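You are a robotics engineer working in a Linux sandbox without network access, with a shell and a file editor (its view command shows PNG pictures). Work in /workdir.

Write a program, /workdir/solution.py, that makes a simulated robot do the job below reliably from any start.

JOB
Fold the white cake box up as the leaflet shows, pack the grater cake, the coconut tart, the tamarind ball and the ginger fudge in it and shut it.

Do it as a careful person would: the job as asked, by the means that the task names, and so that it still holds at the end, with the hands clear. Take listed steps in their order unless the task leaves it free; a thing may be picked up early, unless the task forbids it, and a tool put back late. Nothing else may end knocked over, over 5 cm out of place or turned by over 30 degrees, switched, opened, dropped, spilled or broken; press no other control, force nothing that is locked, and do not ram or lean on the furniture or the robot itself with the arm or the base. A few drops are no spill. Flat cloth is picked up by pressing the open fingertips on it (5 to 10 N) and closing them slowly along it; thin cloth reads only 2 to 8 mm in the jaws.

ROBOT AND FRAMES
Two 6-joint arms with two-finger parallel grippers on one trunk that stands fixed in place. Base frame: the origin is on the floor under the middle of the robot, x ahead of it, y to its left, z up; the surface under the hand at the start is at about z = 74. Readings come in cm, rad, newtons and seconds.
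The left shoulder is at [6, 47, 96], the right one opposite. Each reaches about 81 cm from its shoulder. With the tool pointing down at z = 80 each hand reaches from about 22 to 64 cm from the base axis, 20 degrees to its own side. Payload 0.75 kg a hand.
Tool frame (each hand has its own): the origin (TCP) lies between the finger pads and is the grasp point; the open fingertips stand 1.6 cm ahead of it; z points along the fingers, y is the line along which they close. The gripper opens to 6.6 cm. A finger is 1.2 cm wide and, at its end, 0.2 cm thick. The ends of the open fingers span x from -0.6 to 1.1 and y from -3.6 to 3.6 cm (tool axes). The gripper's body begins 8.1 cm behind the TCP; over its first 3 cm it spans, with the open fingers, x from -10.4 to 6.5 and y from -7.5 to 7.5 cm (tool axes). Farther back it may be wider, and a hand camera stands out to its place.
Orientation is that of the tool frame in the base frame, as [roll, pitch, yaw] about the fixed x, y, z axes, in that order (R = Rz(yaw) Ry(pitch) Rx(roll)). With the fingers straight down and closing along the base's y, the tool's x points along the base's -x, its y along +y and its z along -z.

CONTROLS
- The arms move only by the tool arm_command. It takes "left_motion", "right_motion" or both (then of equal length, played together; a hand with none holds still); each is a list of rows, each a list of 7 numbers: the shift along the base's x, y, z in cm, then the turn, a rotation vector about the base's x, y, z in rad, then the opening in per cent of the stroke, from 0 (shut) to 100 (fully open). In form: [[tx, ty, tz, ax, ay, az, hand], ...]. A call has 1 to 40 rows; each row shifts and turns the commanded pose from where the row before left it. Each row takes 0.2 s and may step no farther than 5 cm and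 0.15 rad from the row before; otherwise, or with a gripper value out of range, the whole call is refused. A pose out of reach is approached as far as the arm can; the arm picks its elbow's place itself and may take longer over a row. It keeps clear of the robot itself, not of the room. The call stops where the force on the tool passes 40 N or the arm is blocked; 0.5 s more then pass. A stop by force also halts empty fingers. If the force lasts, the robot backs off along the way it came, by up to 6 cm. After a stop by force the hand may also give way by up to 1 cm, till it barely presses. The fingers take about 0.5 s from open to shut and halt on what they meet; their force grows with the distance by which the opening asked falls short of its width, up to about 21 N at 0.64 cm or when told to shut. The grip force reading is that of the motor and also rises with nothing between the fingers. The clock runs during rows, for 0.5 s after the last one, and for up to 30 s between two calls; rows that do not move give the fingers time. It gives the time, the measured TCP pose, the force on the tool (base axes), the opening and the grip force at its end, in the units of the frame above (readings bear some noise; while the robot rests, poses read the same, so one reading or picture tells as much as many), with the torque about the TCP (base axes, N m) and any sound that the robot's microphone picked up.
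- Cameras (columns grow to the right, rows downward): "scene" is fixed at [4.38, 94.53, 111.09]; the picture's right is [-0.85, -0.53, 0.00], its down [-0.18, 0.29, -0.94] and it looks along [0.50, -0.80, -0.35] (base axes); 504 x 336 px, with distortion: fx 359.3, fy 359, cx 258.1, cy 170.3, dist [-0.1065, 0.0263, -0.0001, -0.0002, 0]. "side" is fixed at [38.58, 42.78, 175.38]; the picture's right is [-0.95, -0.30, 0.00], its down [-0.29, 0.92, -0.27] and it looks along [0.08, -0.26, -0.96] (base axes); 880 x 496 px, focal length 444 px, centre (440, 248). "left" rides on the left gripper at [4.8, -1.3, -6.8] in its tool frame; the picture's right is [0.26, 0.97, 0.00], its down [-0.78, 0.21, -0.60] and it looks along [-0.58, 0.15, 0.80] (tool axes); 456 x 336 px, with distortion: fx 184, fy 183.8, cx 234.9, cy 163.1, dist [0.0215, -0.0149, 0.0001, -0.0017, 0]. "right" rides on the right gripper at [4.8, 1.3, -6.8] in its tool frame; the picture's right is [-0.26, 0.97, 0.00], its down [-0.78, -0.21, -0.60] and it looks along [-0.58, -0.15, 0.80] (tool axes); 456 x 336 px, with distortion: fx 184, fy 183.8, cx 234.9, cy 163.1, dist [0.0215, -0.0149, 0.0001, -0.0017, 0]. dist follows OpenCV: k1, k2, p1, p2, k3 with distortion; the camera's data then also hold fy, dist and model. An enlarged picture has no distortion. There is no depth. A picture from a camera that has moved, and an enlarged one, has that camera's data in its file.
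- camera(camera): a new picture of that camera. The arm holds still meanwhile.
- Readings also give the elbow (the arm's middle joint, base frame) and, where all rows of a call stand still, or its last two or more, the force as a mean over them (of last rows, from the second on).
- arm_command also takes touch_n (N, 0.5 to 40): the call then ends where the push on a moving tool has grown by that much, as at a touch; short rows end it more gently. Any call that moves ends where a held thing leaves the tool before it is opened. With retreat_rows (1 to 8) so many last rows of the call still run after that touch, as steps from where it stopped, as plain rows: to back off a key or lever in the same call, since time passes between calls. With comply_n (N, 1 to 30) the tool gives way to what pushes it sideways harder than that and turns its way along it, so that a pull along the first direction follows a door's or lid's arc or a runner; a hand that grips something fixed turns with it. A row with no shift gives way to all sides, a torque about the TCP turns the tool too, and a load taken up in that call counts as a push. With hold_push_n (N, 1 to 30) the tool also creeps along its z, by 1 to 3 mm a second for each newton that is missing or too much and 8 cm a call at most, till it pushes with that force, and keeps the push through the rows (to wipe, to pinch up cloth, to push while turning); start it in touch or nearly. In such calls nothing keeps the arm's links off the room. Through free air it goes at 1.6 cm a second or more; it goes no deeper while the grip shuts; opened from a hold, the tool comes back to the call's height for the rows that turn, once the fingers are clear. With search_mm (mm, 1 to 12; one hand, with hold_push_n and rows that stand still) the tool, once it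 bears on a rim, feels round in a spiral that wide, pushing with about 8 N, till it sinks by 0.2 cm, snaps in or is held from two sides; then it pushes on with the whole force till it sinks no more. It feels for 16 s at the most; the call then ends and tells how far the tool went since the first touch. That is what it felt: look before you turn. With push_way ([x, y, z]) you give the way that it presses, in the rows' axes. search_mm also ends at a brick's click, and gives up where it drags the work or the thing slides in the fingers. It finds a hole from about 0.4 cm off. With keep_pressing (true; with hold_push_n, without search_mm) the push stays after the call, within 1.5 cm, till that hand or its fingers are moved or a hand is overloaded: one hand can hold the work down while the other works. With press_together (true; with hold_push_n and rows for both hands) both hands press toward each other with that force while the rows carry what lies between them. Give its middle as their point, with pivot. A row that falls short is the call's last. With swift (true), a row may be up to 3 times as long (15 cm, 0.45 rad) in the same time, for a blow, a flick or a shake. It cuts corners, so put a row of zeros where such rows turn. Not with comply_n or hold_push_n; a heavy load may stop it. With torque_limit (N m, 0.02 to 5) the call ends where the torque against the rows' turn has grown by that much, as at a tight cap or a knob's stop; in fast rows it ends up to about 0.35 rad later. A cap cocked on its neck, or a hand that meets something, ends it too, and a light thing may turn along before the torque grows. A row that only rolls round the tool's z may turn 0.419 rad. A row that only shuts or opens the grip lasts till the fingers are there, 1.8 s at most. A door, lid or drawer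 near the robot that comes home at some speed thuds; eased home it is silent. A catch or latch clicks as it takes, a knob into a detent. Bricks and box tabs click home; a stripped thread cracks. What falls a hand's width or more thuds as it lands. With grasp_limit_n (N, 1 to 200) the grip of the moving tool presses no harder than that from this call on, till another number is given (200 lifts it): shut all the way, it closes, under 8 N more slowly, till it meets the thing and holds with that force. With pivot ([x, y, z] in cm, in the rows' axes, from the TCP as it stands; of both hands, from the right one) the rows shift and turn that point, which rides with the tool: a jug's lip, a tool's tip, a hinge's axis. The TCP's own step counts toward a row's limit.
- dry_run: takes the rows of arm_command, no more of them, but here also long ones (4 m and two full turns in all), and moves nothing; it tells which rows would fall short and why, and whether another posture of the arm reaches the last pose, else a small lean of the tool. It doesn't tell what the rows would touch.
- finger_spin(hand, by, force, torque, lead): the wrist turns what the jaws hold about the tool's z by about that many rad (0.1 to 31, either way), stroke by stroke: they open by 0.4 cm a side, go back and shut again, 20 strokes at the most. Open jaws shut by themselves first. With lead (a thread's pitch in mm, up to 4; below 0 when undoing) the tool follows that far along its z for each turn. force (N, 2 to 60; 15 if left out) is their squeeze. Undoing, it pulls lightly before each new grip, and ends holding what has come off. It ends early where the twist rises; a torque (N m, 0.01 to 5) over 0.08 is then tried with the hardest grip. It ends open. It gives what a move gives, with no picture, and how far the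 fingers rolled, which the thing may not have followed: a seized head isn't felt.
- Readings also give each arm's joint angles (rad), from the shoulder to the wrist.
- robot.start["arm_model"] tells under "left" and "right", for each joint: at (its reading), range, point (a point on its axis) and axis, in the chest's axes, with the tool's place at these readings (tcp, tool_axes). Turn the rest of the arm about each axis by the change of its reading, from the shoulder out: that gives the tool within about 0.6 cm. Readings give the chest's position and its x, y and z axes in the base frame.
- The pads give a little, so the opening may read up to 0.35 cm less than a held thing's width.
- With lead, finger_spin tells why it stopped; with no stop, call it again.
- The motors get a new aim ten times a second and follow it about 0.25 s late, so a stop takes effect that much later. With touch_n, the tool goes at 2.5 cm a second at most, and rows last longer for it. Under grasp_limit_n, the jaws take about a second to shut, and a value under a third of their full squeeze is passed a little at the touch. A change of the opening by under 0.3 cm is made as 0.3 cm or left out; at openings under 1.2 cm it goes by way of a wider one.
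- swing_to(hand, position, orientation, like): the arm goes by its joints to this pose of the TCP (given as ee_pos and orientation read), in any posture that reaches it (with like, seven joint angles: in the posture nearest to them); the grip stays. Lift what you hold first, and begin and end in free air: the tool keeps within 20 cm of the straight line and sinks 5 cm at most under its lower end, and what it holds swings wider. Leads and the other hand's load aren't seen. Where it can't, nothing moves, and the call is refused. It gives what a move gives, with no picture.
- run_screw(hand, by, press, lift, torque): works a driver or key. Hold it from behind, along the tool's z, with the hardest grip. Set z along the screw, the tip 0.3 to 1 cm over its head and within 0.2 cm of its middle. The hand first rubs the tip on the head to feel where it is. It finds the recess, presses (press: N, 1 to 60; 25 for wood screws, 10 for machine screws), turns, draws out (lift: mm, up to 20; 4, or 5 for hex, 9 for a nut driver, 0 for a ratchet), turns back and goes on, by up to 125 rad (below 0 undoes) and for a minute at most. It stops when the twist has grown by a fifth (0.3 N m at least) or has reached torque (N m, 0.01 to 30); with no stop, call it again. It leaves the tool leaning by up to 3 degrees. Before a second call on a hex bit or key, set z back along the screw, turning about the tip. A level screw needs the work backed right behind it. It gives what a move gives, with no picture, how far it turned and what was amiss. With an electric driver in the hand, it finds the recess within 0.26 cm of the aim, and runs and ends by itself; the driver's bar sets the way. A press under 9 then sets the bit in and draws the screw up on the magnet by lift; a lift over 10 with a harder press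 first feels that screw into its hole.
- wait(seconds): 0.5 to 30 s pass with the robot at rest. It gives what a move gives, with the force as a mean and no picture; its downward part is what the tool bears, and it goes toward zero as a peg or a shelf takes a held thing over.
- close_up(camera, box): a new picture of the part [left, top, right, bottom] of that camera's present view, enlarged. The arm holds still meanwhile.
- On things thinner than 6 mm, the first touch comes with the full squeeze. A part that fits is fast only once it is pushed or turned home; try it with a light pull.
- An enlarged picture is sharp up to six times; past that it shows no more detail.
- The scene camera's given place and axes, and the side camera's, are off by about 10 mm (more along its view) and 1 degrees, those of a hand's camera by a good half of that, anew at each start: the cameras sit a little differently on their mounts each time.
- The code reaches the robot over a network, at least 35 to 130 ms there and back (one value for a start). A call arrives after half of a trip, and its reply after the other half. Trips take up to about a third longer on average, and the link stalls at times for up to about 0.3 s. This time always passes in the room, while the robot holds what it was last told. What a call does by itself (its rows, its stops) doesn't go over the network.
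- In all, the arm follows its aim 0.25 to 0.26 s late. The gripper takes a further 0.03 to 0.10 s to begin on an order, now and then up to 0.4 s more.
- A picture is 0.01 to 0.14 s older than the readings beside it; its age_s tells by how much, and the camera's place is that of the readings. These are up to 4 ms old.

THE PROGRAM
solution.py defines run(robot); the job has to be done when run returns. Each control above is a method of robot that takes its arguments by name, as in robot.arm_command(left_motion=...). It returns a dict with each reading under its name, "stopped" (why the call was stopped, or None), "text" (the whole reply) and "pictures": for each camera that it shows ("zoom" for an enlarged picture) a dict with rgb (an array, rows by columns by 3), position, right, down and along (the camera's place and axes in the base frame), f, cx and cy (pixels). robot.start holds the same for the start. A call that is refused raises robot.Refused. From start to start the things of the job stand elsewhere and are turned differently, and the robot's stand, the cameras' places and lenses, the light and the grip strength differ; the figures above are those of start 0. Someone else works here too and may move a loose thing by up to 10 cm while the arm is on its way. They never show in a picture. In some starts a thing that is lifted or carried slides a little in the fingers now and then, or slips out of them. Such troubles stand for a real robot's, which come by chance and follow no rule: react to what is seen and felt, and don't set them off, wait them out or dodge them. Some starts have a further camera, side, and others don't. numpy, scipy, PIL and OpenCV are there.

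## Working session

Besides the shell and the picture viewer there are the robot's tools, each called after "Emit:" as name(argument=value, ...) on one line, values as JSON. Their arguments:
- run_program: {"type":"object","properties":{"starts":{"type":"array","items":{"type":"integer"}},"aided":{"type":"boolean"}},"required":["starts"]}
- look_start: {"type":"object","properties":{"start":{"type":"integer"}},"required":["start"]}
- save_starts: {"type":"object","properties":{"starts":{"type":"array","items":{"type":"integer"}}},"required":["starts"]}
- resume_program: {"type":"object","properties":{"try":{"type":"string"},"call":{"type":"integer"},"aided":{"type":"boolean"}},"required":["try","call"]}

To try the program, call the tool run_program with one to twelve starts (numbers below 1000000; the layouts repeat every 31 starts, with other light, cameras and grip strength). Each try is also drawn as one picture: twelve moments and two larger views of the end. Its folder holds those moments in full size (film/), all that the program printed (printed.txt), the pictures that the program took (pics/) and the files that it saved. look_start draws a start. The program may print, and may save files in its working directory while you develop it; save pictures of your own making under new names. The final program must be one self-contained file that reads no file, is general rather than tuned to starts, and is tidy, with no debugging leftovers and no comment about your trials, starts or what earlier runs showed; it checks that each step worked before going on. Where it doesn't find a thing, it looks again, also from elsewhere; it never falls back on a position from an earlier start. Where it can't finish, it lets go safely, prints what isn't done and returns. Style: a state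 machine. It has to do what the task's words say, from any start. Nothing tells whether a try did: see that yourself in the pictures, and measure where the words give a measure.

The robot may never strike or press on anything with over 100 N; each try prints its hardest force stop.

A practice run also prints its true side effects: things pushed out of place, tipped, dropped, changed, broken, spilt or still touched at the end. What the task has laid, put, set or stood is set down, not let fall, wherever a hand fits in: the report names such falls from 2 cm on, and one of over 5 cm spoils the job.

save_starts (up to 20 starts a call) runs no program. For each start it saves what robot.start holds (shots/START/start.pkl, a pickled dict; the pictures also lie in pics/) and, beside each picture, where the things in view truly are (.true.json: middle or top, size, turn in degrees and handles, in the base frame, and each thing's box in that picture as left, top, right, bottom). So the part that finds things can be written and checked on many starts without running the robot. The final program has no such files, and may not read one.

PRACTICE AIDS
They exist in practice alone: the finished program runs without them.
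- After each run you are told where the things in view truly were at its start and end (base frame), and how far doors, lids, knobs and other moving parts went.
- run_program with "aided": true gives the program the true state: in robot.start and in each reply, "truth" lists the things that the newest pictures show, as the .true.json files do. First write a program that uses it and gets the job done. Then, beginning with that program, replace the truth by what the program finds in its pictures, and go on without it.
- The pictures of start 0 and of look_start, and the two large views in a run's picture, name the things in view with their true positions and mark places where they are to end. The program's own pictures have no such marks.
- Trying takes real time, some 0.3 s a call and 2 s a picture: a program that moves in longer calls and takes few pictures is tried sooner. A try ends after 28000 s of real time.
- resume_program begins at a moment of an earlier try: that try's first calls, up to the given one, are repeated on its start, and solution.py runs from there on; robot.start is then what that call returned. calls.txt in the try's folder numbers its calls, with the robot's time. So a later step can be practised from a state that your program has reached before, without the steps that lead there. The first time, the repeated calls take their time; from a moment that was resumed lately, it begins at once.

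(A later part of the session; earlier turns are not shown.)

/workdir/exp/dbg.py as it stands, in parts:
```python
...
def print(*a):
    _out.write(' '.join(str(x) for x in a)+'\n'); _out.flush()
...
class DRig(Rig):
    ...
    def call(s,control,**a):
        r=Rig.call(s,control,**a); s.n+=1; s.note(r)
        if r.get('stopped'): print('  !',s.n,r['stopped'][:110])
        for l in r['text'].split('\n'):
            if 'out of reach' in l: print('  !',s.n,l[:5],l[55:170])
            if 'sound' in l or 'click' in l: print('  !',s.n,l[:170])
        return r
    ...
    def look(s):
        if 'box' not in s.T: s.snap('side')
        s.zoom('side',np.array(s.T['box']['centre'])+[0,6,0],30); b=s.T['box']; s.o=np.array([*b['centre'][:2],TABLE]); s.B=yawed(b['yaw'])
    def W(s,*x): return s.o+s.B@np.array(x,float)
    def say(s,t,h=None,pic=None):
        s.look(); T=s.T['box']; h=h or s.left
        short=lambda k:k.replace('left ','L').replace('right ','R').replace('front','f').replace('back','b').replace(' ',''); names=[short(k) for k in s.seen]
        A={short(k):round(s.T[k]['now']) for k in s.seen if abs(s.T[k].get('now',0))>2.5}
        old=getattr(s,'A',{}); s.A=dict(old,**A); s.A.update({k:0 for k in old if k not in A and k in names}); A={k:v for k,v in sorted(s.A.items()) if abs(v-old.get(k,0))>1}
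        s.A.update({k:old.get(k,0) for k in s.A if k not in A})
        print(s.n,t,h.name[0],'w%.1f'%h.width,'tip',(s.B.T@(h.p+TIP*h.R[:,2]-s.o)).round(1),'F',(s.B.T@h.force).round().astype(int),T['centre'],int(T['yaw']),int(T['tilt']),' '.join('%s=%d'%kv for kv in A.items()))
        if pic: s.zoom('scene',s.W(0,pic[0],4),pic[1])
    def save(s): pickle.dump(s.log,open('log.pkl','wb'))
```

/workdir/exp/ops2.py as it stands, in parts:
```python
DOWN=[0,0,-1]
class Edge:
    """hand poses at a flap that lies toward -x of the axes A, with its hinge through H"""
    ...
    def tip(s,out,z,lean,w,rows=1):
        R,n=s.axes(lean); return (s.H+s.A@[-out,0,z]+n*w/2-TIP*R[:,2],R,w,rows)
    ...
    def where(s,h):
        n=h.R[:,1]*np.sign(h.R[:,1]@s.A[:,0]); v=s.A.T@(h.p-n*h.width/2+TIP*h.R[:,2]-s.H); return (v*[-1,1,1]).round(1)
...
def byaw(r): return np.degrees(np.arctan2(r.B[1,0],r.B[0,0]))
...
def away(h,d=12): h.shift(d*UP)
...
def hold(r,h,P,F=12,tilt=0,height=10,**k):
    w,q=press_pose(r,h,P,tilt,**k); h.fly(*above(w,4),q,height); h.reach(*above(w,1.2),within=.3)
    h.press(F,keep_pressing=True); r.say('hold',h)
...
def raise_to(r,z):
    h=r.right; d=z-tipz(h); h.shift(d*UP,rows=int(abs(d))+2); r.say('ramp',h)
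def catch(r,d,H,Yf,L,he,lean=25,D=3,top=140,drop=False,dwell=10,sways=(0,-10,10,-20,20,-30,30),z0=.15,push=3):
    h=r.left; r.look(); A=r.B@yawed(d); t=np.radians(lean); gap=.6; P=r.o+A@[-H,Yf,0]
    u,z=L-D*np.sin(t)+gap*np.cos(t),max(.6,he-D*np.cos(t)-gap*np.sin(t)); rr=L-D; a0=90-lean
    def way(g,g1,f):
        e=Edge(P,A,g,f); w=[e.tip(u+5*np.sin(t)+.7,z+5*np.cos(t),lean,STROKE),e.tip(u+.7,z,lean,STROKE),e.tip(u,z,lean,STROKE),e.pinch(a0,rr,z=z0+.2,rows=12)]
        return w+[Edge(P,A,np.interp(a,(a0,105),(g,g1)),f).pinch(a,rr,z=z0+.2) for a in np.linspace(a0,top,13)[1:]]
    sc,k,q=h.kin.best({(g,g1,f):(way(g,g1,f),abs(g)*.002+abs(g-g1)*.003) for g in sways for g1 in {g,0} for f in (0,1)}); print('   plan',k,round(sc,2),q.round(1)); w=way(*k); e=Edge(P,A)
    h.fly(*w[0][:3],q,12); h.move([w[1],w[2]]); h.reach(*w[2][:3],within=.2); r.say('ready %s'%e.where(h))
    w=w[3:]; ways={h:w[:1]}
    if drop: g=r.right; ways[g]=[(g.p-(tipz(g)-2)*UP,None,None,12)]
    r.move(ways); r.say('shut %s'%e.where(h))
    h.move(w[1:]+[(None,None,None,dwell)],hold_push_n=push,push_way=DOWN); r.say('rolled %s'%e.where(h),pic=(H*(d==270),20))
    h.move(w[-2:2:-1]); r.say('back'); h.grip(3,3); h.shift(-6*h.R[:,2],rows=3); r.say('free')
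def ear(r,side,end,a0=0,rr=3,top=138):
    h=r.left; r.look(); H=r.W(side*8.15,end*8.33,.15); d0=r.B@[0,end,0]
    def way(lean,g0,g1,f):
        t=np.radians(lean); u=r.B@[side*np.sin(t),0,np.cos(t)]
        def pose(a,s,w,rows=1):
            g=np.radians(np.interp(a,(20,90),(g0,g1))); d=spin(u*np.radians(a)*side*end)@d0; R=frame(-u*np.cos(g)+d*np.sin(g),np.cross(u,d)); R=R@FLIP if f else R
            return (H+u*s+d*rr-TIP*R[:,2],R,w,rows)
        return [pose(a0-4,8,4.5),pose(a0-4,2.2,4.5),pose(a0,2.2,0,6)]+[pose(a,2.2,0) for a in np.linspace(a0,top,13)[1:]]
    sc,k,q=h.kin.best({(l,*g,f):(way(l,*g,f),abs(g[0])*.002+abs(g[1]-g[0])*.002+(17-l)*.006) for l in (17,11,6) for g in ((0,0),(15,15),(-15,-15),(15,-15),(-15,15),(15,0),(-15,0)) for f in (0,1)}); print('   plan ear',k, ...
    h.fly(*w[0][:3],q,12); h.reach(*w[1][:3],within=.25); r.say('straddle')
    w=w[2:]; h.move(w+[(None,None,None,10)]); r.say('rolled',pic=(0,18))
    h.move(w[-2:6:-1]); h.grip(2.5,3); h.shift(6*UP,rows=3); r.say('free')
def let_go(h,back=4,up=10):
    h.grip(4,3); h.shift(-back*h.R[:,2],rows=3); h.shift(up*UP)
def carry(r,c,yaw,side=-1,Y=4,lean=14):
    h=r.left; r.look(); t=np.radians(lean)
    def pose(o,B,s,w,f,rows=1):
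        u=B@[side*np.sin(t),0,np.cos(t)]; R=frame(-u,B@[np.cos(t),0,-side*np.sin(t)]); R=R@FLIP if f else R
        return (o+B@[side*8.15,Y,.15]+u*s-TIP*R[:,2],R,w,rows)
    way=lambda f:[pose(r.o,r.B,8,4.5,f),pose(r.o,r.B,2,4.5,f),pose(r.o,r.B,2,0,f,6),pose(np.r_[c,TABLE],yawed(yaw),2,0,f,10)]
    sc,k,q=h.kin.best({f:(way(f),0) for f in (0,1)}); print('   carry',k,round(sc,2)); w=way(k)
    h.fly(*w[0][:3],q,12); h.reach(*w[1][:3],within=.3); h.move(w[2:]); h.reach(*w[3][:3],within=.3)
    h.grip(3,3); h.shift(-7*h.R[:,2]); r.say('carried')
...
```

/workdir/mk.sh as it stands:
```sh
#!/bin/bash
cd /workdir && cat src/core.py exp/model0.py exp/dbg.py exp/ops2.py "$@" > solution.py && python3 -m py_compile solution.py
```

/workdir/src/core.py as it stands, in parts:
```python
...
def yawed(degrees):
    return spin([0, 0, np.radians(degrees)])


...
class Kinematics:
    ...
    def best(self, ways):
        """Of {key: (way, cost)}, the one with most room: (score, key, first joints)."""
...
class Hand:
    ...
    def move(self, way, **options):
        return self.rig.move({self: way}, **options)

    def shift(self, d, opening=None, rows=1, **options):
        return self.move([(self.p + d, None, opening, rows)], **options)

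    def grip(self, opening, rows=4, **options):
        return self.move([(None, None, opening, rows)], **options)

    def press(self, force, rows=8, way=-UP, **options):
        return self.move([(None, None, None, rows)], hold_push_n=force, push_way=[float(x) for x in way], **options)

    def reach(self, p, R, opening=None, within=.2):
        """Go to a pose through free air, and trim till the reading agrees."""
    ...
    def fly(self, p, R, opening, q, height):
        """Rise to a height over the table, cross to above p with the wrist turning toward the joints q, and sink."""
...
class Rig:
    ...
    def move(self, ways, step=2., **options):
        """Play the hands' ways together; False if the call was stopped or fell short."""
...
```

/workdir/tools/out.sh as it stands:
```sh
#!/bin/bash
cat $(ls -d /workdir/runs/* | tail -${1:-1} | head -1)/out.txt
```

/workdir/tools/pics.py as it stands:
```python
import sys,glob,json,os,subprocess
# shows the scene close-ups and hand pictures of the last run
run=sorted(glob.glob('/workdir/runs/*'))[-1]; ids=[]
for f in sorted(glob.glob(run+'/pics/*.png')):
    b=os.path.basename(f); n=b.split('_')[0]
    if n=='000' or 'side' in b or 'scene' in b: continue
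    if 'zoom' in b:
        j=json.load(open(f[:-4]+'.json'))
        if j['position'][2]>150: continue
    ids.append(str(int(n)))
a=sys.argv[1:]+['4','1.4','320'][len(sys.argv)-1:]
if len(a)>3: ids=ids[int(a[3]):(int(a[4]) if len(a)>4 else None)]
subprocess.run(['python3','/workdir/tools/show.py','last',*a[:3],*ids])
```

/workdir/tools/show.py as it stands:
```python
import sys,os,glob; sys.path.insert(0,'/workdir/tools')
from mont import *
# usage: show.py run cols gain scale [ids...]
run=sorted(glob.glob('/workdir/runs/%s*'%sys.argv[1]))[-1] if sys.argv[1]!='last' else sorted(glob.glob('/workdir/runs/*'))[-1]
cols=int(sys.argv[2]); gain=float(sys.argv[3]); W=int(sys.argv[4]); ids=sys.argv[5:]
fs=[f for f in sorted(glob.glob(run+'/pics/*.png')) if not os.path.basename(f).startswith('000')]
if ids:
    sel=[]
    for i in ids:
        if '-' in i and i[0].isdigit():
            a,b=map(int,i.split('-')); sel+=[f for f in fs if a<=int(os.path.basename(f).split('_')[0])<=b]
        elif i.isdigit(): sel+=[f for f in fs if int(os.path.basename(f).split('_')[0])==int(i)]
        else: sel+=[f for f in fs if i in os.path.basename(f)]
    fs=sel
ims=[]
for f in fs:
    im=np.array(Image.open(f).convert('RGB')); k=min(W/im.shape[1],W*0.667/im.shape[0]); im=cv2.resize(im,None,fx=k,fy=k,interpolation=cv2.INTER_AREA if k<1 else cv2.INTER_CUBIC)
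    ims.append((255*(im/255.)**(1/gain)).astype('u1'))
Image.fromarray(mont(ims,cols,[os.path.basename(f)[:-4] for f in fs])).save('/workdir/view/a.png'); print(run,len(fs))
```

View /workdir/view/a.png

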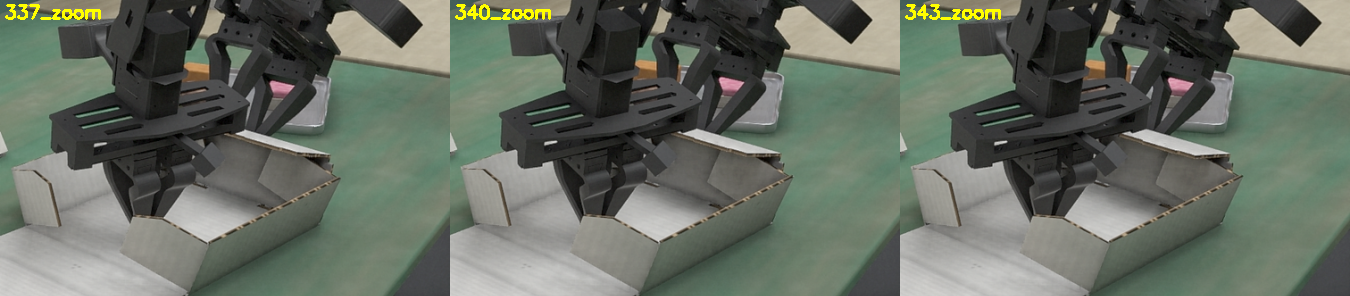

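```bash
cd /workdir; python3 - <<'E'
s=open('exp/ops2.py').read()
a=s.index("    h.move(w[1:]+[(None,None,None,dwell)]"); b=s.index("def ear(")
s=s[:a]+'''    h.move(w[1:]+[(None,None,None,dwell)],hold_push_n=push,push_way=DOWN); r.say('rolled %s'%e.where(h))
    for _ in range(wait): r.call('wait',seconds=30)
    if flat:
        e=Edge(P,A,k[1],k[2]); o,z,_=e.where(h)[[0,2,1]]
        h.move([e.tip(o,z,90-top+d,3*np.sin(np.radians(d))+.8*min(1,d/15),2) for d in (12,24,36,top-90)]+[e.tip(o,z,0,4.5,2)]); r.say('fork %s'%e.where(h),pic=(0,14))
        for F in flat: h.press(F,10); r.say('flat %d %s'%(F,e.where(h)),pic=(0,14))
        h.move([e.tip(o-.3,2.2,0,4.5,4),e.tip(0,3,0,4.5,4),e.tip(2,3,0,4.5,3),e.tip(2,8,0,4.5,3)]); r.say('free'); return
    h.move(w[-2:2:-1]); h.grip(3,3); h.shift(-6*h.R[:,2],rows=3); r.say('free')
'''+s[b:]
s=s.replace("z0=.15,push=3):","z0=.15,push=3,wait=0,flat=()):")
open('exp/ops2.py','w').write(s)
E
cat > exp/e40.py <<'E'
def run(robot):
    r=DRig(robot); r.look(); r.right.opening=0; r.say('start',r.right)
    catch(r,180,8.15,0,4.9,3.8,drop=True,wait=3); away(r.left,6)
    raise_to(r,9.5)
    catch(r,0,8.15,-2,4.9,4.3,drop=True,flat=(8,14,20))
    r.save()
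E
./mk.sh exp/e40.py
```

```text
(no output)
```

Emit:
resume_program(try="049_start0", call=63, aided=true)

```text
start 0: the program ran to its end; ended at 220 s after 47 calls; force stops 0; side effects: sweet box inner is still touched; picture: runs/065_start0/film.png
truly, at the start (base frame, cm): white cake box middle [41.0, 19.8, 74.1], turned 17.0 degrees; grater cake middle [45.0, -8.2, 75.5], turned -69.0 degrees; white cake box inside top [41.0, 19.9, 74.3], turned 17.0 degrees; coconut tart middle [47.3, -15.9, 75.4], turned -73.0 degrees; tamarind ball middle [53.0, -5.7, 75.7], turned -73.0 degrees; ginger fudge middle [55.4, -13.4, 75.4], turned 7.0 degrees; white cake box left side middle [30.9, 16.7, 74.1], turned to 0.0 degrees (shut 90.0, open 0.0); white cake box left front ear middle [34.1, 5.9, 74.1], turned to -0.0 degrees (shut 90.0, open 0.0); white cake box front wall middle [44.2, 9.1, 74.1], turned to -0.0 degrees (shut 90.0, open 0.0); white cake box wall top middle [45.0, 6.4, 74.1], turned to -0.0 degrees (shut 90.0, open 0.0); white cake box left back ear middle [27.7, 27.3, 74.1], turned to 0.0 degrees (shut 90.0, open 0.0); cooling tray middle [50.2, -10.8, 74.6], turned -73.0 degrees; white cake box inner wall middle [45.8, 3.8, 74.1], turned to 0.0 degrees (shut 90.0, open 0.0); white cake box back wall middle [37.9, 30.4, 74.1], turned to -0.0 degrees (shut 90.0, open 0.0); white cake box right side middle [51.2, 22.8, 74.1], turned to 0.0 degrees (shut 90.0, open 0.0); white cake box right front ear middle [54.4, 12.0, 74.1], turned to -0.0 degrees (shut 90.0, open 0.0)
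truly, at the end (base frame, cm): white cake box middle [44.1, 20.7, 74.2], turned 8.0 degrees; grater cake middle [45.0, -8.5, 75.5], turned -70.0 degrees; white cake box inside top [44.0, 20.9, 74.3], turned 8.0 degrees; coconut tart middle [47.3, -15.9, 75.4], turned -73.0 degrees; tamarind ball middle [53.0, -5.7, 75.7], turned -73.0 degrees; ginger fudge middle [55.4, -13.4, 75.4], turned 7.0 degrees; white cake box inner wall middle [46.4, 5.0, 76.9], turned to 20.6 degrees (shut 90.0, open 0.0); white cake box wall top middle [46.1, 7.0, 75.2], turned to 11.0 degrees (shut 90.0, open 0.0); white cake box left side middle [35.3, 19.4, 76.5], turned to 73.6 degrees (shut 90.0, open 0.0); white cake box front wall middle [45.7, 9.7, 74.6], turned to 10.2 degrees (shut 90.0, open 0.0); white cake box left front ear middle [36.6, 8.3, 76.4], turned to -8.0 degrees (shut 90.0, open 0.0); white cake box right front ear middle [54.7, 10.9, 76.5], turned to -10.0 degrees (shut 90.0, open 0.0); white cake box left back ear middle [33.7, 30.4, 76.5], turned to -0.8 degrees (shut 90.0, open 0.0); cooling tray middle [50.2, -10.8, 74.6], turned -73.0 degrees; white cake box back wall middle [42.5, 31.7, 74.2], turned to -0.2 degrees (shut 90.0, open 0.0); white cake box right side middle [52.6, 22.0, 76.6], turned to 78.4 degrees (shut 90.0, open 0.0)
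truly, parts that move: white cake box left side turns from 90 (shut) to 0 (open) degrees: 0 at the start, 0 to 140.5 on the way, 73.6 at the end; white cake box left front ear turns from 90 (shut) to 0 (open) degrees: -0 at the start, -13.7 to 0.6 on the way, -8 at the end; white cake box front wall turns from 90 (shut) to 0 (open) degrees: -0 at the start, -0 to 19.4 on the way, 10.2 at the end; white cake box wall top turns from 90 (shut) to 0 (open) degrees: -0 at the start, -0 to 11.7 on the way, 11 at the end; white cake box left back ear turns from 90 (shut) to 0 (open) degrees: 0 at the start, -8.4 to 4.1 on the way, -0.8 at the end; white cake box inner wall turns from 90 (shut) to 0 (open) degrees: 0 at the start, 0 to 20.6 on the way, 20.6 at the end; white cake box back wall turns from 90 (shut) to 0 (open) degrees: -0 at the start, -0.2 to 3.1 on the way, -0.2 at the end; white cake box right side turns from 90 (shut) to 0 (open) degrees: 0 at the start, 0 to 139 on the way, 78.4 at the end
```

```bash
cd /workdir; tools/out.sh; python3 tools/pics.py 4 1.4 380 -4; tail -3 runs/065*/calls.txt
```

```text
3 start r w0.2 tip [ -4.1 -14.3   9.3] F [ 1  1 -7] [42.7, 19.9, 77.8] 11 16 fwall=7 innerwall=15 lid=15 walltop=7
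   plan (30, 0, 1) 0.1 [ 0.2  0.9  1.   0.7  1.4 -1.2]
8 ready [4.2 0.1 1. ] l w6.6 tip [9.1 0.1 2.3] F [-15   6   4] [42.9, 19.9, 77.9] 10 16 
10 shut [ 1.2 -0.4  2. ] l w0.3 tip [ 9.2 -0.3  2.1] F [13 -3 -1] [42.6, 20.4, 74.3] 12 1 Rfear=-5 Rside=58 fwall=18 walltop=9
12 rolled [-1.7  1.1  2.2] l w0.2 tip [ 6.  -1.7  2.1] F [-1 -6  8] [43.0, 20.5, 74.2] 11 0 Rbear=-4 Rfear=-22 Rside=137
19 free l w3.0 tip [8.7 1.9 5.8] F [-2  0 -6] [43.0, 20.7, 74.2] 11 0 Rbear=0 Rfear=-14 Rside=81 innerwall=17
22 ramp r w0.2 tip [ -3.9 -14.2   9.8] F [ 0  0 -6] [43.0, 20.0, 77.8] 11 16 Rfear=-11 fwall=12 innerwall=12 walltop=5
   plan (0, 0, 0) 0.17 [ 1.1  0.3  2.  -0.6  0.8  0.2]
28 ready [ 4.  -0.1  1.4] l w6.6 tip [-9.6 -1.7  2.8] F [-2  0  5] [43.6, 19.6, 77.6] 10 15 Lbear=4 Rfear=-14 Rside=79 bwall=3 fwall=18 innerwall=9 walltop=3
30 shut [0.8 0.4 1.7] l w0.7 tip [-9.6 -2.   1.8] F [-4  6  9] [44.0, 20.3, 74.1] 9 0 Lbear=0 Lside=53 Rfear=-10 bwall=0 fwall=11 innerwall=21 walltop=11
32 rolled [-1.1  0.8  0.8] l w0.2 tip [-7.  -1.2  0.7] F [-10  17  11] [42.9, 20.3, 74.1] 14 0 Lbear=-8 Lfear=-14 Lside=140
34 fork [-0.6 -0.3  0.5] l w4.6 tip [-6.1 -3.1  0.5] F [-10   8   1] [43.8, 20.7, 74.2] 9 0 Lbear=0 Lfear=-11 Lside=87
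38 flat 8 [-0.7 -0.4  0.3] l w4.6 tip [-6.2 -3.1  0.3] F [-8  8 10] [44.0, 20.6, 74.1] 9 0 
41 flat 14 [-0.8 -0.5  0.3] l w4.5 tip [-6.2 -3.1  0.3] F [-9  9 17] [44.1, 20.6, 74.1] 9 0 
44 flat 20 [-0.9 -0.6  0.3] l w4.5 tip [-6.  -3.1  0.3] F [-11  10  22] [44.1, 20.5, 74.1] 9 0 Lside=89
47 free l w4.5 tip [-9.  -2.7  6.8] F [-1  2 -5] [44.1, 20.7, 74.2] 8 0 Lfear=-8 Lside=74
/workdir/runs/065_start0 4
108 216.6 s close_up
109 220.0 s arm_command
110 220.0 s close_up
```

View /workdir/view/a.png

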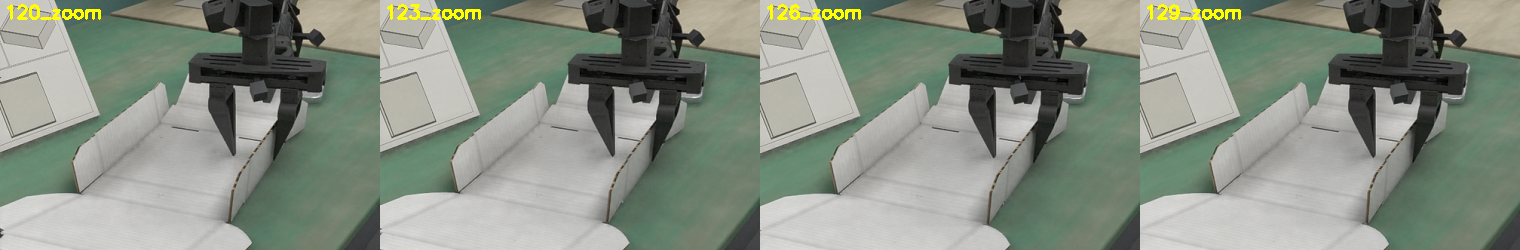

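```bash
cd /workdir; cat >> exp/ops2.py <<'E'
def flatten(r,d,H,Yf,L,a0=74,end=168,over=1.3,F=0,sways=(0,-10,10,-20,20),z0=.15):
    h=r.left; r.look(); A=r.B@yawed(d); P=r.o+A@[-H,Yf,0]
    def way(g,f):
        e=Edge(P,A,g,f)
        def at(a,w=3.2,rows=1,out=0,up=0):
            lean=np.interp(a,(75,100,120,160),(-10,-22,-22,-4)); t=np.radians(min(a,90-lean)); a=np.radians(a); 
            if a>t: u,z=(L-over)*np.cos(a)+.15*np.sin(a),(L-over)*np.sin(a)-.15*np.cos(a)
            else: u,z=L*np.cos(a)+.15-over*np.sin(np.radians(lean)),L*np.sin(a)-over*np.cos(np.radians(lean))
            return e.tip(u+out,z+z0+up-.15,lean,w,rows)
        return [at(a0,4,out=1.2,up=4),at(a0,4,out=1.2)]+[at(a) for a in np.linspace(a0,end,14)]+[at(end,rows=8)]+[at(a,up=.3) for a in (150,130,110,90)]+[at(80,4,out=1,up=.5),at(80,4,out=1,up=4)]
    sc,k,q=h.kin.best({(g,f):(way(g,f),abs(g)*.002) for g in sways for f in (0,1)}); print('   plan',k,round(sc,2),q.round(1)); w=way(*k); e=Edge(P,A)
    h.fly(*w[0][:3],q,12); h.reach(*w[1][:3],within=.25)
    h.move(w[2:9]); r.say('half %s'%e.where(h)); h.move(w[9:17]); r.say('flat %s'%e.where(h),pic=(0,14))
    if F: h.press(F,8); r.say('pressed %s'%e.where(h))
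    h.move(w[17:]); r.say('free')
E
cat > exp/e41.py <<'E'
def run(robot):
    r=DRig(robot); r.look(); r.right.opening=0; r.say('start',r.right)
    flatten(r,0,8.15,0,4.9,F=10)
    flatten(r,180,8.15,0,4.9,a0=78,end=162)
    r.save()
E
./mk.sh exp/e41.py
```

```text
(no output)
```

Emit:
resume_program(try="065_start0", call=109, aided=true)

```text
start 0: the program ran to its end; ended at 249 s after 26 calls; force stops 0; side effects: sweet box inner is still touched; picture: runs/066_start0/film.png
truly, at the start (base frame, cm): white cake box middle [41.0, 19.8, 74.1], turned 17.0 degrees; grater cake middle [45.0, -8.2, 75.5], turned -69.0 degrees; white cake box inside top [41.0, 19.9, 74.3], turned 17.0 degrees; coconut tart middle [47.3, -15.9, 75.4], turned -73.0 degrees; tamarind ball middle [53.0, -5.7, 75.7], turned -73.0 degrees; ginger fudge middle [55.4, -13.4, 75.4], turned 7.0 degrees; white cake box left side middle [30.9, 16.7, 74.1], turned to 0.0 degrees (shut 90.0, open 0.0); white cake box left front ear middle [34.1, 5.9, 74.1], turned to -0.0 degrees (shut 90.0, open 0.0); white cake box front wall middle [44.2, 9.1, 74.1], turned to -0.0 degrees (shut 90.0, open 0.0); white cake box wall top middle [45.0, 6.4, 74.1], turned to -0.0 degrees (shut 90.0, open 0.0); white cake box left back ear middle [27.7, 27.3, 74.1], turned to 0.0 degrees (shut 90.0, open 0.0); cooling tray middle [50.2, -10.8, 74.6], turned -73.0 degrees; white cake box inner wall middle [45.8, 3.8, 74.1], turned to 0.0 degrees (shut 90.0, open 0.0); white cake box back wall middle [37.9, 30.4, 74.1], turned to -0.0 degrees (shut 90.0, open 0.0); white cake box right side middle [51.2, 22.8, 74.1], turned to 0.0 degrees (shut 90.0, open 0.0); white cake box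 right front ear middle [54.4, 12.0, 74.1], turned to -0.0 degrees (shut 90.0, open 0.0)
truly, at the end (base frame, cm): white cake box middle [42.9, 20.9, 74.2], turned 11.0 degrees; grater cake middle [45.0, -8.5, 75.5], turned -70.0 degrees; white cake box inside top [42.8, 21.1, 74.3], turned 11.0 degrees; coconut tart middle [47.3, -15.9, 75.4], turned -73.0 degrees; tamarind ball middle [53.0, -5.7, 75.7], turned -73.0 degrees; ginger fudge middle [55.4, -13.4, 75.4], turned 7.0 degrees; white cake box inner wall middle [46.0, 5.3, 76.7], turned to 22.0 degrees (shut 90.0, open 0.0); white cake box wall top middle [45.6, 7.4, 75.0], turned to 11.3 degrees (shut 90.0, open 0.0); white cake box right side middle [51.2, 22.6, 76.6], turned to 82.8 degrees (shut 90.0, open 0.0); white cake box front wall middle [45.0, 10.1, 74.5], turned to 8.6 degrees (shut 90.0, open 0.0); white cake box left front ear middle [36.3, 8.2, 76.6], turned to -11.0 degrees (shut 90.0, open 0.0); white cake box right front ear middle [53.8, 11.7, 76.5], turned to -10.0 degrees (shut 90.0, open 0.0); white cake box right back ear middle [49.1, 33.5, 76.6], turned to -1.2 degrees (shut 90.0, open 0.0); cooling tray middle [50.2, -10.8, 74.6], turned -73.0 degrees; white cake box back wall middle [40.7, 31.9, 74.2], turned to -0.1 degrees (shut 90.0, open 0.0); white cake box left side middle [34.7, 19.3, 76.6], turned to 85.7 degrees (shut 90.0, open 0.0)
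truly, parts that move: white cake box left side turns from 90 (shut) to 0 (open) degrees: 0 at the start, 0 to 147.9 on the way, 85.7 at the end; white cake box left front ear turns from 90 (shut) to 0 (open) degrees: -0 at the start, -27.4 to 0.6 on the way, -11 at the end; white cake box front wall turns from 90 (shut) to 0 (open) degrees: -0 at the start, -0 to 19.4 on the way, 8.6 at the end; white cake box wall top turns from 90 (shut) to 0 (open) degrees: -0 at the start, -0 to 11.7 on the way, 11.3 at the end; white cake box left back ear turns from 90 (shut) to 0 (open) degrees: 0 at the start, -27.8 to 4.1 on the way, -10.6 at the end; white cake box inner wall turns from 90 (shut) to 0 (open) degrees: 0 at the start, 0 to 22 on the way, 22 at the end; white cake box back wall turns from 90 (shut) to 0 (open) degrees: -0 at the start, -0.2 to 3.1 on the way, -0.1 at the end; white cake box right side turns from 90 (shut) to 0 (open) degrees: 0 at the start, 0 to 139 on the way, 82.8 at the end
```

```bash
cd /workdir; tools/out.sh; python3 tools/pics.py 2 1.4 450 -2; tail -3 runs/066*/calls.txt
```

```text
3 start r w0.2 tip [ -4.1 -15.1   2.2] F [ 1 -2  2] [44.1, 20.7, 74.2] 8 0 Lfear=-8 Lside=74 Rfear=-10 Rside=78 fwall=10 innerwall=21 walltop=11
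   plan (0, 0) 0.25 [ 0.7  0.5  1.8  0.1  1.1 -0.8]
8 half [-1.3 -0.1  3.1] l w3.2 tip [-5.3 -0.1  2.5] F [-12  10   3] [44.0, 20.7, 74.1] 8 0 Lfear=-13 Lside=115
10 flat [-3.7 -0.4  2. ] l w3.4 tip [-3.6 -0.3  1.9] F [-8  6 21] [44.9, 20.5, 74.1] 6 0 Lbear=-22 Lfear=-22 Lside=147
14 pressed [-3.7 -0.4  2. ] l w3.3 tip [-3.5 -0.3  1.9] F [-9  5 14] [44.9, 20.5, 74.1] 6 0 Lbear=-28 Lfear=-27
16 free l w4.0 tip [-8.9  0.5  6.3] F [ 0  2 -6] [44.6, 20.6, 74.3] 7 1 Lbear=-11 Lfear=-11 Lside=86
   plan (0, 0) 0.25 [ 0.5  0.7  1.4 -0.1  1.   2.3]
21 half [-1.1 -0.1  3.5] l w3.2 tip [ 5.9 -0.2  2.8] F [11 -7 -4] [44.2, 20.8, 74.3] 7 1 Rside=107 fwall=8
23 flat [-3.  0.  2.] l w3.2 tip [ 4.8 -0.8  1.8] F [-6  8  7] [43.3, 20.9, 74.1] 10 0 Rside=136
26 free l w4.0 tip [ 9.5 -1.3  6.1] F [-2  1 -6] [42.9, 20.9, 74.2] 11 0 Rside=83
/workdir/runs/066_start0 2
133 247.0 s close_up
134 249.2 s arm_command
135 249.3 s close_up
```

View /workdir/view/a.png

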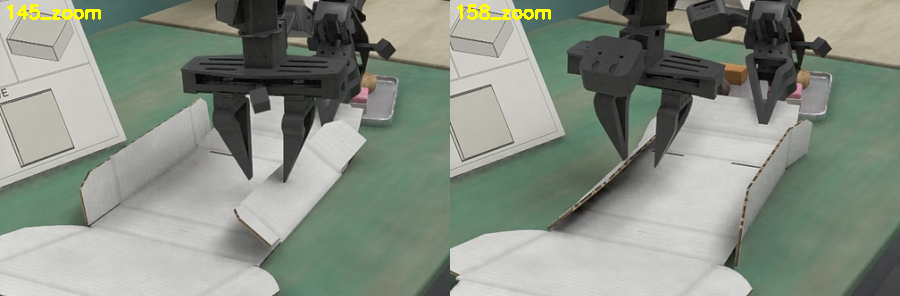

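```bash
cd /workdir; python3 - <<'E'
s=open('exp/ops2.py').read()
s=s.replace("def flatten(r,d,H,Yf,L,a0=74,end=168,over=1.3,F=0,","def flatten(r,d,H,Yf,L,a0=74,end=156,over=1.3,F=0,wait=0,")
s=s.replace("""    h.move(w[2:9]); r.say('half %s'%e.where(h)); h.move(w[9:17]); r.say('flat %s'%e.where(h),pic=(0,14))
    if F: h.press(F,8); r.say('pressed %s'%e.where(h))
""","""    h.move(w[2:16])
    if F: h.press(F,8,keep_pressing=True)
    if wait: r.call('wait',seconds=wait)
    r.say('flat %s'%e.where(h))
""").replace("(75,100,120,160)","(75,100,120,150)")
open('exp/ops2.py','w').write(s)
E
cat > exp/e42.py <<'E'
def run(robot):
    r=DRig(robot); r.look(); r.right.opening=0; r.say('start',r.right)
    flatten(r,180,8.15,0,4.9,a0=80,F=10)
    flatten(r,180,8.15,0,4.9,a0=84,F=10)
    flatten(r,180,8.15,0,4.9,a0=84,F=10,wait=30)
    for k in range(3): r.call('wait',seconds=20); r.say('wait')
    r.save()
E
./mk.sh exp/e42.py
```

```text
(no output)
```

Emit:
resume_program(try="066_start0", call=134, aided=true)

```text
start 0: the program ran to its end; ended at 380 s after 34 calls; force stops 0; side effects: sweet box inner is still touched; picture: runs/067_start0/film.png
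truly, at the start (base frame, cm): white cake box middle [41.0, 19.8, 74.1], turned 17.0 degrees; grater cake middle [45.0, -8.2, 75.5], turned -69.0 degrees; white cake box inside top [41.0, 19.9, 74.3], turned 17.0 degrees; coconut tart middle [47.3, -15.9, 75.4], turned -73.0 degrees; tamarind ball middle [53.0, -5.7, 75.7], turned -73.0 degrees; ginger fudge middle [55.4, -13.4, 75.4], turned 7.0 degrees; white cake box left side middle [30.9, 16.7, 74.1], turned to 0.0 degrees (shut 90.0, open 0.0); white cake box left front ear middle [34.1, 5.9, 74.1], turned to -0.0 degrees (shut 90.0, open 0.0); white cake box front wall middle [44.2, 9.1, 74.1], turned to -0.0 degrees (shut 90.0, open 0.0); white cake box wall top middle [45.0, 6.4, 74.1], turned to -0.0 degrees (shut 90.0, open 0.0); white cake box left back ear middle [27.7, 27.3, 74.1], turned to 0.0 degrees (shut 90.0, open 0.0); cooling tray middle [50.2, -10.8, 74.6], turned -73.0 degrees; white cake box inner wall middle [45.8, 3.8, 74.1], turned to 0.0 degrees (shut 90.0, open 0.0); white cake box back wall middle [37.9, 30.4, 74.1], turned to -0.0 degrees (shut 90.0, open 0.0); white cake box right side middle [51.2, 22.8, 74.1], turned to 0.0 degrees (shut 90.0, open 0.0); white cake box right front ear middle [54.4, 12.0, 74.1], turned to -0.0 degrees (shut 90.0, open 0.0)
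truly, at the end (base frame, cm): white cake box middle [42.3, 21.0, 74.2], turned 13.0 degrees; grater cake middle [45.0, -8.5, 75.5], turned -70.0 degrees; white cake box inside top [42.2, 21.2, 74.3], turned 13.0 degrees; coconut tart middle [47.3, -15.9, 75.4], turned -73.0 degrees; tamarind ball middle [53.0, -5.7, 75.7], turned -73.0 degrees; ginger fudge middle [55.4, -13.4, 75.4], turned 7.0 degrees; white cake box inner wall middle [45.8, 5.4, 76.6], turned to 23.5 degrees (shut 90.0, open 0.0); white cake box wall top middle [45.4, 7.5, 74.9], turned to 11.2 degrees (shut 90.0, open 0.0); white cake box right side middle [50.3, 22.9, 76.6], turned to 86.9 degrees (shut 90.0, open 0.0); white cake box front wall middle [44.7, 10.2, 74.5], turned to 7.1 degrees (shut 90.0, open 0.0); white cake box left front ear middle [36.1, 8.1, 76.5], turned to -10.8 degrees (shut 90.0, open 0.0); white cake box right front ear middle [53.3, 12.1, 76.6], turned to -9.6 degrees (shut 90.0, open 0.0); white cake box right back ear middle [48.3, 33.7, 76.6], turned to -9.5 degrees (shut 90.0, open 0.0); white cake box back wall middle [39.8, 31.9, 74.2], turned to -0.2 degrees (shut 90.0, open 0.0); cooling tray middle [50.2, -10.8, 74.6], turned -73.0 degrees; white cake box left side middle [34.1, 19.1, 76.6], turned to 85.6 degrees (shut 90.0, open 0.0)
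truly, parts that move: white cake box left side turns from 90 (shut) to 0 (open) degrees: 0 at the start, 0 to 147.9 on the way, 85.6 at the end; white cake box left front ear turns from 90 (shut) to 0 (open) degrees: -0 at the start, -27.4 to -0 on the way, -10.8 at the end; white cake box front wall turns from 90 (shut) to 0 (open) degrees: -0 at the start, -0 to 10.2 on the way, 7.1 at the end; white cake box wall top turns from 90 (shut) to 0 (open) degrees: -0 at the start, -0 to 11.4 on the way, 11.2 at the end; white cake box left back ear turns from 90 (shut) to 0 (open) degrees: 0 at the start, -27.8 to 0 on the way, -10.5 at the end; white cake box inner wall turns from 90 (shut) to 0 (open) degrees: 0 at the start, 0 to 23.5 on the way, 23.5 at the end; white cake box back wall turns from 90 (shut) to 0 (open) degrees: -0 at the start, -0.2 to 0.1 on the way, -0.2 at the end; white cake box right side turns from 90 (shut) to 0 (open) degrees: 0 at the start, 0 to 145.7 on the way, 86.9 at the end
```

```bash
cd /workdir; tools/out.sh; tail -3 runs/067*/calls.txt
```

```text
3 start r w0.2 tip [ -4.  -15.1   2. ] F [ 0 -1  2] [42.9, 20.9, 74.2] 11 0 Lfear=-11 Lside=86 Rfear=-10 Rside=83 fwall=9 innerwall=22 walltop=11
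   plan (0, 1) 0.25 [ 0.6  0.6  1.5 -0.2  0.9 -0.7]
9 flat [-2.6 -0.1  2.2] l w3.3 tip [ 4.2 -0.2  2.1] F [ 2  4 12] [42.6, 21.0, 74.1] 12 0 Rbear=-10 Rfear=-13 Rside=141
11 free l w4.0 tip [ 8.2 -0.5  6. ] F [-2  2 -6] [42.6, 21.0, 74.2] 12 0 Rbear=0 Rfear=-10 Rside=84
   plan (0, 1) 0.25 [ 0.6  0.6  1.5 -0.2  0.9 -0.7]
17 flat [-2.5 -0.2  2.2] l w3.3 tip [4.2 0.  2.1] F [ 3  2 12] [42.4, 21.0, 74.1] 13 0 Lbear=-10 Rbear=-10 Rfear=-13 Rside=141
19 free l w3.9 tip [ 8.  -0.4  6.1] F [-2  1 -6] [42.4, 21.0, 74.2] 13 0 Rbear=0 Rfear=-10 Rside=84
   plan (0, 1) 0.25 [ 0.6  0.6  1.6 -0.2  0.9 -0.6]
26 flat [-2.6 -0.2  2.1] l w3.2 tip [4.  0.1 1.9] F [ 1  3 12] [42.3, 21.0, 74.1] 13 0 Rbear=-22 Rfear=-22 Rside=146 fwall=7
28 free l w4.0 tip [ 8.2 -0.2  6.2] F [-2  1 -6] [42.2, 21.0, 74.2] 13 0 Rbear=-10 Rfear=-10 Rside=87 innerwall=24
30 wait l w4.0 tip [ 8.5 -0.4  6.9] F [ 2 -3 -3] [42.2, 21.0, 74.2] 13 0 
32 wait l w4.0 tip [ 8.6 -0.4  7.2] F [ 2 -2 -2] [42.2, 21.0, 74.2] 13 0 
34 wait l w4.0 tip [ 8.5 -0.5  7.4] F [ 1 -1 -1] [42.3, 21.0, 74.2] 13 0 
166 358.9 s close_up
167 379.5 s wait
168 379.6 s close_up
```

```bash
cd /workdir; python3 - <<'E'
s=open('exp/ops2.py').read()
s=s.replace("h.move(w[-2:2:-1]); h.grip(3,3); h.shift(-6*h.R[:,2],rows=3); r.say('free')","h.move(w[-2:5:-1]); h.grip(3.5,3); h.shift(-6*h.R[:,2],rows=3); r.say('free')")
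s=s.replace("def ear(r,side,end,a0=0,rr=3,top=138):","def ear(r,side,end,a0=0,rr=3,top=144):")
s=s.replace("(17-l)*.006) for l in (17,11,6)","0) for l in (3,)")
s=s.replace("r.say('rolled',pic=(0,18))\n    h.move(w[-2:6:-1]); h.grip(2.5,3)","r.say('rolled')\n    h.move(w[-2:8:-1]); h.grip(3.5,3)")
s=s.replace("h.reach(*w[1][:3],within=.25); r.say('straddle')","h.reach(*w[1][:3],within=.25)")
s=s.replace("def carry(r,c,yaw,side=-1,Y=4,lean=14):","def carry(r,c,yaw,side=-1,Y=4,lean=2):")
open('exp/ops2.py','w').write(s)
E
cat > exp/e43.py <<'E'
def run(robot):
    r=DRig(robot); r.look(); r.right.opening=0; r.say('start',r.right)
    catch(r,180,8.15,0,4.9,3.8,drop=True); away(r.left,6)
    raise_to(r,9.5)
    catch(r,0,8.15,-2,4.9,4.3,drop=True)
    ear(r,-1,1); ear(r,1,1); away(r.left,4)
    let_go(r.right); r.say('let go')
    carry(r,(39,20),-5); away(r.left,6)
    r.left.move([(r.W(0,12,18),None,None)],step=4)
    hold(r,r.right,r.W(-4.5,-12.5,.3),F=8,tilt=30,az=byaw(r)+75,rolls=(0,180)); ear(r,1,-1,a0=-6)
    away(r.left,6); r.left.move([(r.W(0,12,18),None,None)],step=4); away(r.right,5)
    hold(r,r.right,r.W(5,-12.5,.3),F=8,tilt=30,az=byaw(r)+100,rolls=(0,180)); ear(r,-1,-1,a0=-6)
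    away(r.left,4); away(r.right,8)
    hold(r,r.left,r.W(0,4.5,.3),F=10,tilt=10); r.say('done',pic=(0,18))
    r.save()
E
./mk.sh exp/e43.py
```

```text
(no output)
```

Emit:
resume_program(try="049_start0", call=63, aided=true)

```text
start 0: the program ran to its end; ended at 245 s after 105 calls; force stops 0; side effects: sweet box is still touched; picture: runs/068_start0/film.png
truly, at the start (base frame, cm): white cake box middle [41.0, 19.8, 74.1], turned 17.0 degrees; grater cake middle [45.0, -8.2, 75.5], turned -69.0 degrees; white cake box inside top [41.0, 19.9, 74.3], turned 17.0 degrees; coconut tart middle [47.3, -15.9, 75.4], turned -73.0 degrees; tamarind ball middle [53.0, -5.7, 75.7], turned -73.0 degrees; ginger fudge middle [55.4, -13.4, 75.4], turned 7.0 degrees; white cake box left side middle [30.9, 16.7, 74.1], turned to 0.0 degrees (shut 90.0, open 0.0); white cake box left front ear middle [34.1, 5.9, 74.1], turned to -0.0 degrees (shut 90.0, open 0.0); white cake box front wall middle [44.2, 9.1, 74.1], turned to -0.0 degrees (shut 90.0, open 0.0); white cake box wall top middle [45.0, 6.4, 74.1], turned to -0.0 degrees (shut 90.0, open 0.0); white cake box left back ear middle [27.7, 27.3, 74.1], turned to 0.0 degrees (shut 90.0, open 0.0); cooling tray middle [50.2, -10.8, 74.6], turned -73.0 degrees; white cake box inner wall middle [45.8, 3.8, 74.1], turned to 0.0 degrees (shut 90.0, open 0.0); white cake box back wall middle [37.9, 30.4, 74.1], turned to -0.0 degrees (shut 90.0, open 0.0); white cake box right side middle [51.2, 22.8, 74.1], turned to 0.0 degrees (shut 90.0, open 0.0); white cake box right front ear middle [54.4, 12.0, 74.1], turned to -0.0 degrees (shut 90.0, open 0.0)
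truly, at the end (base frame, cm): white cake box middle [39.3, 20.4, 74.1], turned -2.0 degrees; grater cake middle [45.0, -8.7, 75.5], turned -70.0 degrees; white cake box inside top [39.3, 20.6, 74.3], turned -2.0 degrees; coconut tart middle [47.3, -15.9, 75.4], turned -73.0 degrees; tamarind ball middle [53.0, -5.7, 75.7], turned -73.0 degrees; ginger fudge middle [55.4, -13.4, 75.4], turned 7.0 degrees; white cake box back wall middle [39.7, 31.6, 74.1], turned to 0.1 degrees (shut 90.0, open 0.0); white cake box right front ear middle [44.9, 11.2, 77.3], turned to 75.9 degrees (shut 90.0, open 0.0); white cake box left back ear middle [33.5, 29.7, 77.2], turned to 76.0 degrees (shut 90.0, open 0.0); white cake box right back ear middle [45.8, 29.0, 77.2], turned to 79.1 degrees (shut 90.0, open 0.0); white cake box wall top middle [38.7, 6.5, 74.4], turned to 0.6 degrees (shut 90.0, open 0.0); white cake box inner wall middle [38.6, 3.8, 74.9], turned to 9.2 degrees (shut 90.0, open 0.0); white cake box front wall middle [38.8, 9.3, 74.2], turned to 2.2 degrees (shut 90.0, open 0.0); white cake box left side middle [30.5, 20.8, 76.5], turned to 75.6 degrees (shut 90.0, open 0.0); white cake box right side middle [48.1, 20.1, 76.5], turned to 74.7 degrees (shut 90.0, open 0.0); white cake box left front ear middle [32.9, 11.7, 77.2], turned to 76.5 degrees (shut 90.0, open 0.0)
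truly, parts that move: white cake box left side turns from 90 (shut) to 0 (open) degrees: 0 at the start, 0 to 139.6 on the way, 75.6 at the end; white cake box left front ear turns from 90 (shut) to 0 (open) degrees: -0 at the start, -13.1 to 138.2 on the way, 76.5 at the end; white cake box front wall turns from 90 (shut) to 0 (open) degrees: -0 at the start, -2.9 to 20.3 on the way, 2.2 at the end; white cake box wall top turns from 90 (shut) to 0 (open) degrees: -0 at the start, -0 to 12.4 on the way, 0.6 at the end; white cake box left back ear turns from 90 (shut) to 0 (open) degrees: 0 at the start, -7 to 138.6 on the way, 76 at the end; white cake box inner wall turns from 90 (shut) to 0 (open) degrees: 0 at the start, 0 to 22 on the way, 9.2 at the end; white cake box back wall turns from 90 (shut) to 0 (open) degrees: -0 at the start, -1.9 to 3.8 on the way, 0.1 at the end; white cake box right side turns from 90 (shut) to 0 (open) degrees: 0 at the start, 0 to 137.7 on the way, 74.7 at the end
```

```bash
cd /workdir; tools/out.sh; tail -3 runs/068*/calls.txt
```

```text
3 start r w0.2 tip [ -4.1 -14.3   9.3] F [ 1  1 -7] [42.7, 19.9, 77.8] 11 16 fwall=7 innerwall=15 lid=15 walltop=7
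   plan (30, 0, 1) 0.1 [ 0.2  0.9  1.   0.7  1.4 -1.2]
8 ready [4.2 0.  0.9] l w6.6 tip [9.1 0.2 2.3] F [-15   6   4] [42.9, 19.9, 77.9] 10 16 
10 shut [ 1.1 -0.3  1.9] l w0.3 tip [ 9.1 -0.3  1.9] F [10 -2 -1] [42.7, 20.3, 74.2] 12 0 Rfear=-6 Rside=58 fwall=20
12 rolled [-1.7  1.1  2.1] l w0.2 tip [ 6.  -1.6  2. ] F [ 0 -7  7] [43.0, 20.5, 74.2] 11 0 Rbear=-4 Rfear=-23 Rside=138
16 free l w3.5 tip [6.9 0.3 5.9] F [ 9 -8 -5] [42.1, 20.8, 74.4] 13 1 Rbear=0 Rfear=-12 Rside=76 fwall=15 innerwall=18 walltop=9
19 ramp r w0.2 tip [ -3.9 -14.2   9.5] F [ 0  1 -6] [42.0, 20.1, 77.6] 14 14 Rfear=-10 fwall=12 innerwall=13 walltop=5
   plan (10, 0, 0) 0.15 [ 1.1  0.5  1.8 -0.5  1.   0.2]
25 ready [4.  0.  1.4] l w6.6 tip [-9.9 -1.6  2.8] F [0 1 6] [42.8, 19.7, 77.4] 13 15 Lbear=4 Rside=74 bwall=4 fwall=16 innerwall=10
27 shut [1.  0.2 1.8] l w0.8 tip [-10.  -2.   2.] F [-4 13 10] [43.3, 20.3, 74.1] 12 0 Lbear=0 Lside=48 Rside=72 bwall=0 fwall=11 innerwall=21 walltop=12
29 rolled [-1.2  0.5  1.1] l w0.2 tip [-6.8 -1.5  1. ] F [-6 12  8] [41.8, 20.4, 74.1] 17 0 Lbear=-7 Lfear=-13 Lside=140
33 free l w3.5 tip [-7.  -3.   7.7] F [-2  1 -7] [42.0, 20.7, 74.4] 15 1 Lbear=0 Lfear=-7 Lside=75 fwall=8
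   plan ear (3, 0, 0, 0) 0.25 [ 0.7  0.1  2.3 -0.1  0.7  2.6]
38 rolled l w0.2 tip [-6.2  5.7  2.2] F [-4  8  3] [41.7, 20.9, 74.2] 15 0 Lbear=139 Lfear=-9 Lside=86
42 free l w3.5 tip [-5.4  7.1  8.2] F [-1  2 -6] [41.7, 21.0, 74.2] 15 0 Lbear=76 Lfear=-7 Lside=73
   plan ear (3, 0, 0, 1) 0.25 [ 0.3  0.5  1.7  0.   1.  -1.1]
47 rolled l w0.2 tip [6.6 5.7 2.4] F [-8  7  3] [41.6, 21.1, 74.1] 15 0 Rbear=144 Rside=82
51 free l w3.5 tip [5.7 7.4 8.3] F [-2  1 -7] [41.5, 21.1, 74.2] 15 0 Rbear=80 Rside=73
56 let go l w3.5 tip [ 5.9  6.8 12.7] F [ 2 -2 -5] [41.5, 21.6, 74.2] 15 0 innerwall=9 lid=12 walltop=0
   carry 0 0.25
63 carried l w3.0 tip [-8.2  4.   9.1] F [ 0  2 -7] [39.3, 20.6, 74.2] -1 0 Lside=76 fwall=6
   press (30, 0) 0.17
71 hold r w0.0 tip [ -4.  -12.    1.1] F [ -5 -12  12] [39.3, 20.5, 74.2] -1 0 Lfear=0 fwall=0
   plan ear (3, 0, 0, 1) 0.2 [0.7 1.  0.8 0.  1.5 2.4]
76 rolled l w0.2 tip [ 6.8 -6.2  2.6] F [-11   9   0] [39.0, 20.8, 74.4] -1 0 Rfear=138 Rside=78 fwall=-3
80 free l w3.5 tip [ 5.9 -8.2  8.6] F [-2  0 -6] [39.0, 20.9, 74.2] -1 0 Rfear=76 Rside=75 fwall=0
   press (45, 0) -0.03
87 hold r w0.0 tip [  5.4 -11.4   0.8] F [-9 -9 11] [38.8, 20.3, 74.2] -1 0 
   plan ear (3, 0, 0, 0) 0.25 [ 1.   0.5  1.7 -0.1  1.  -0.7]
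92 rolled l w0.4 tip [-6.7 -6.5  2.6] F [  7 -11  -5] [38.8, 20.4, 74.4] -1 2 Lfear=138 Lside=83
96 free l w3.5 tip [-5.5 -7.7  8.3] F [-2  2 -6] [39.1, 20.6, 74.2] -2 0 Lfear=77 Lside=76
   press (10, 90) 0.22
102 hold l w0.0 tip [0.  4.6 0.2] F [-7  4 11] [39.3, 20.4, 74.1] -2 0 
103 done l w0.0 tip [0.  4.6 0.2] F [-7  4 11] [39.3, 20.4, 74.1] -2 0 
166 245.0 s close_up
167 245.1 s camera
168 245.2 s close_up
```

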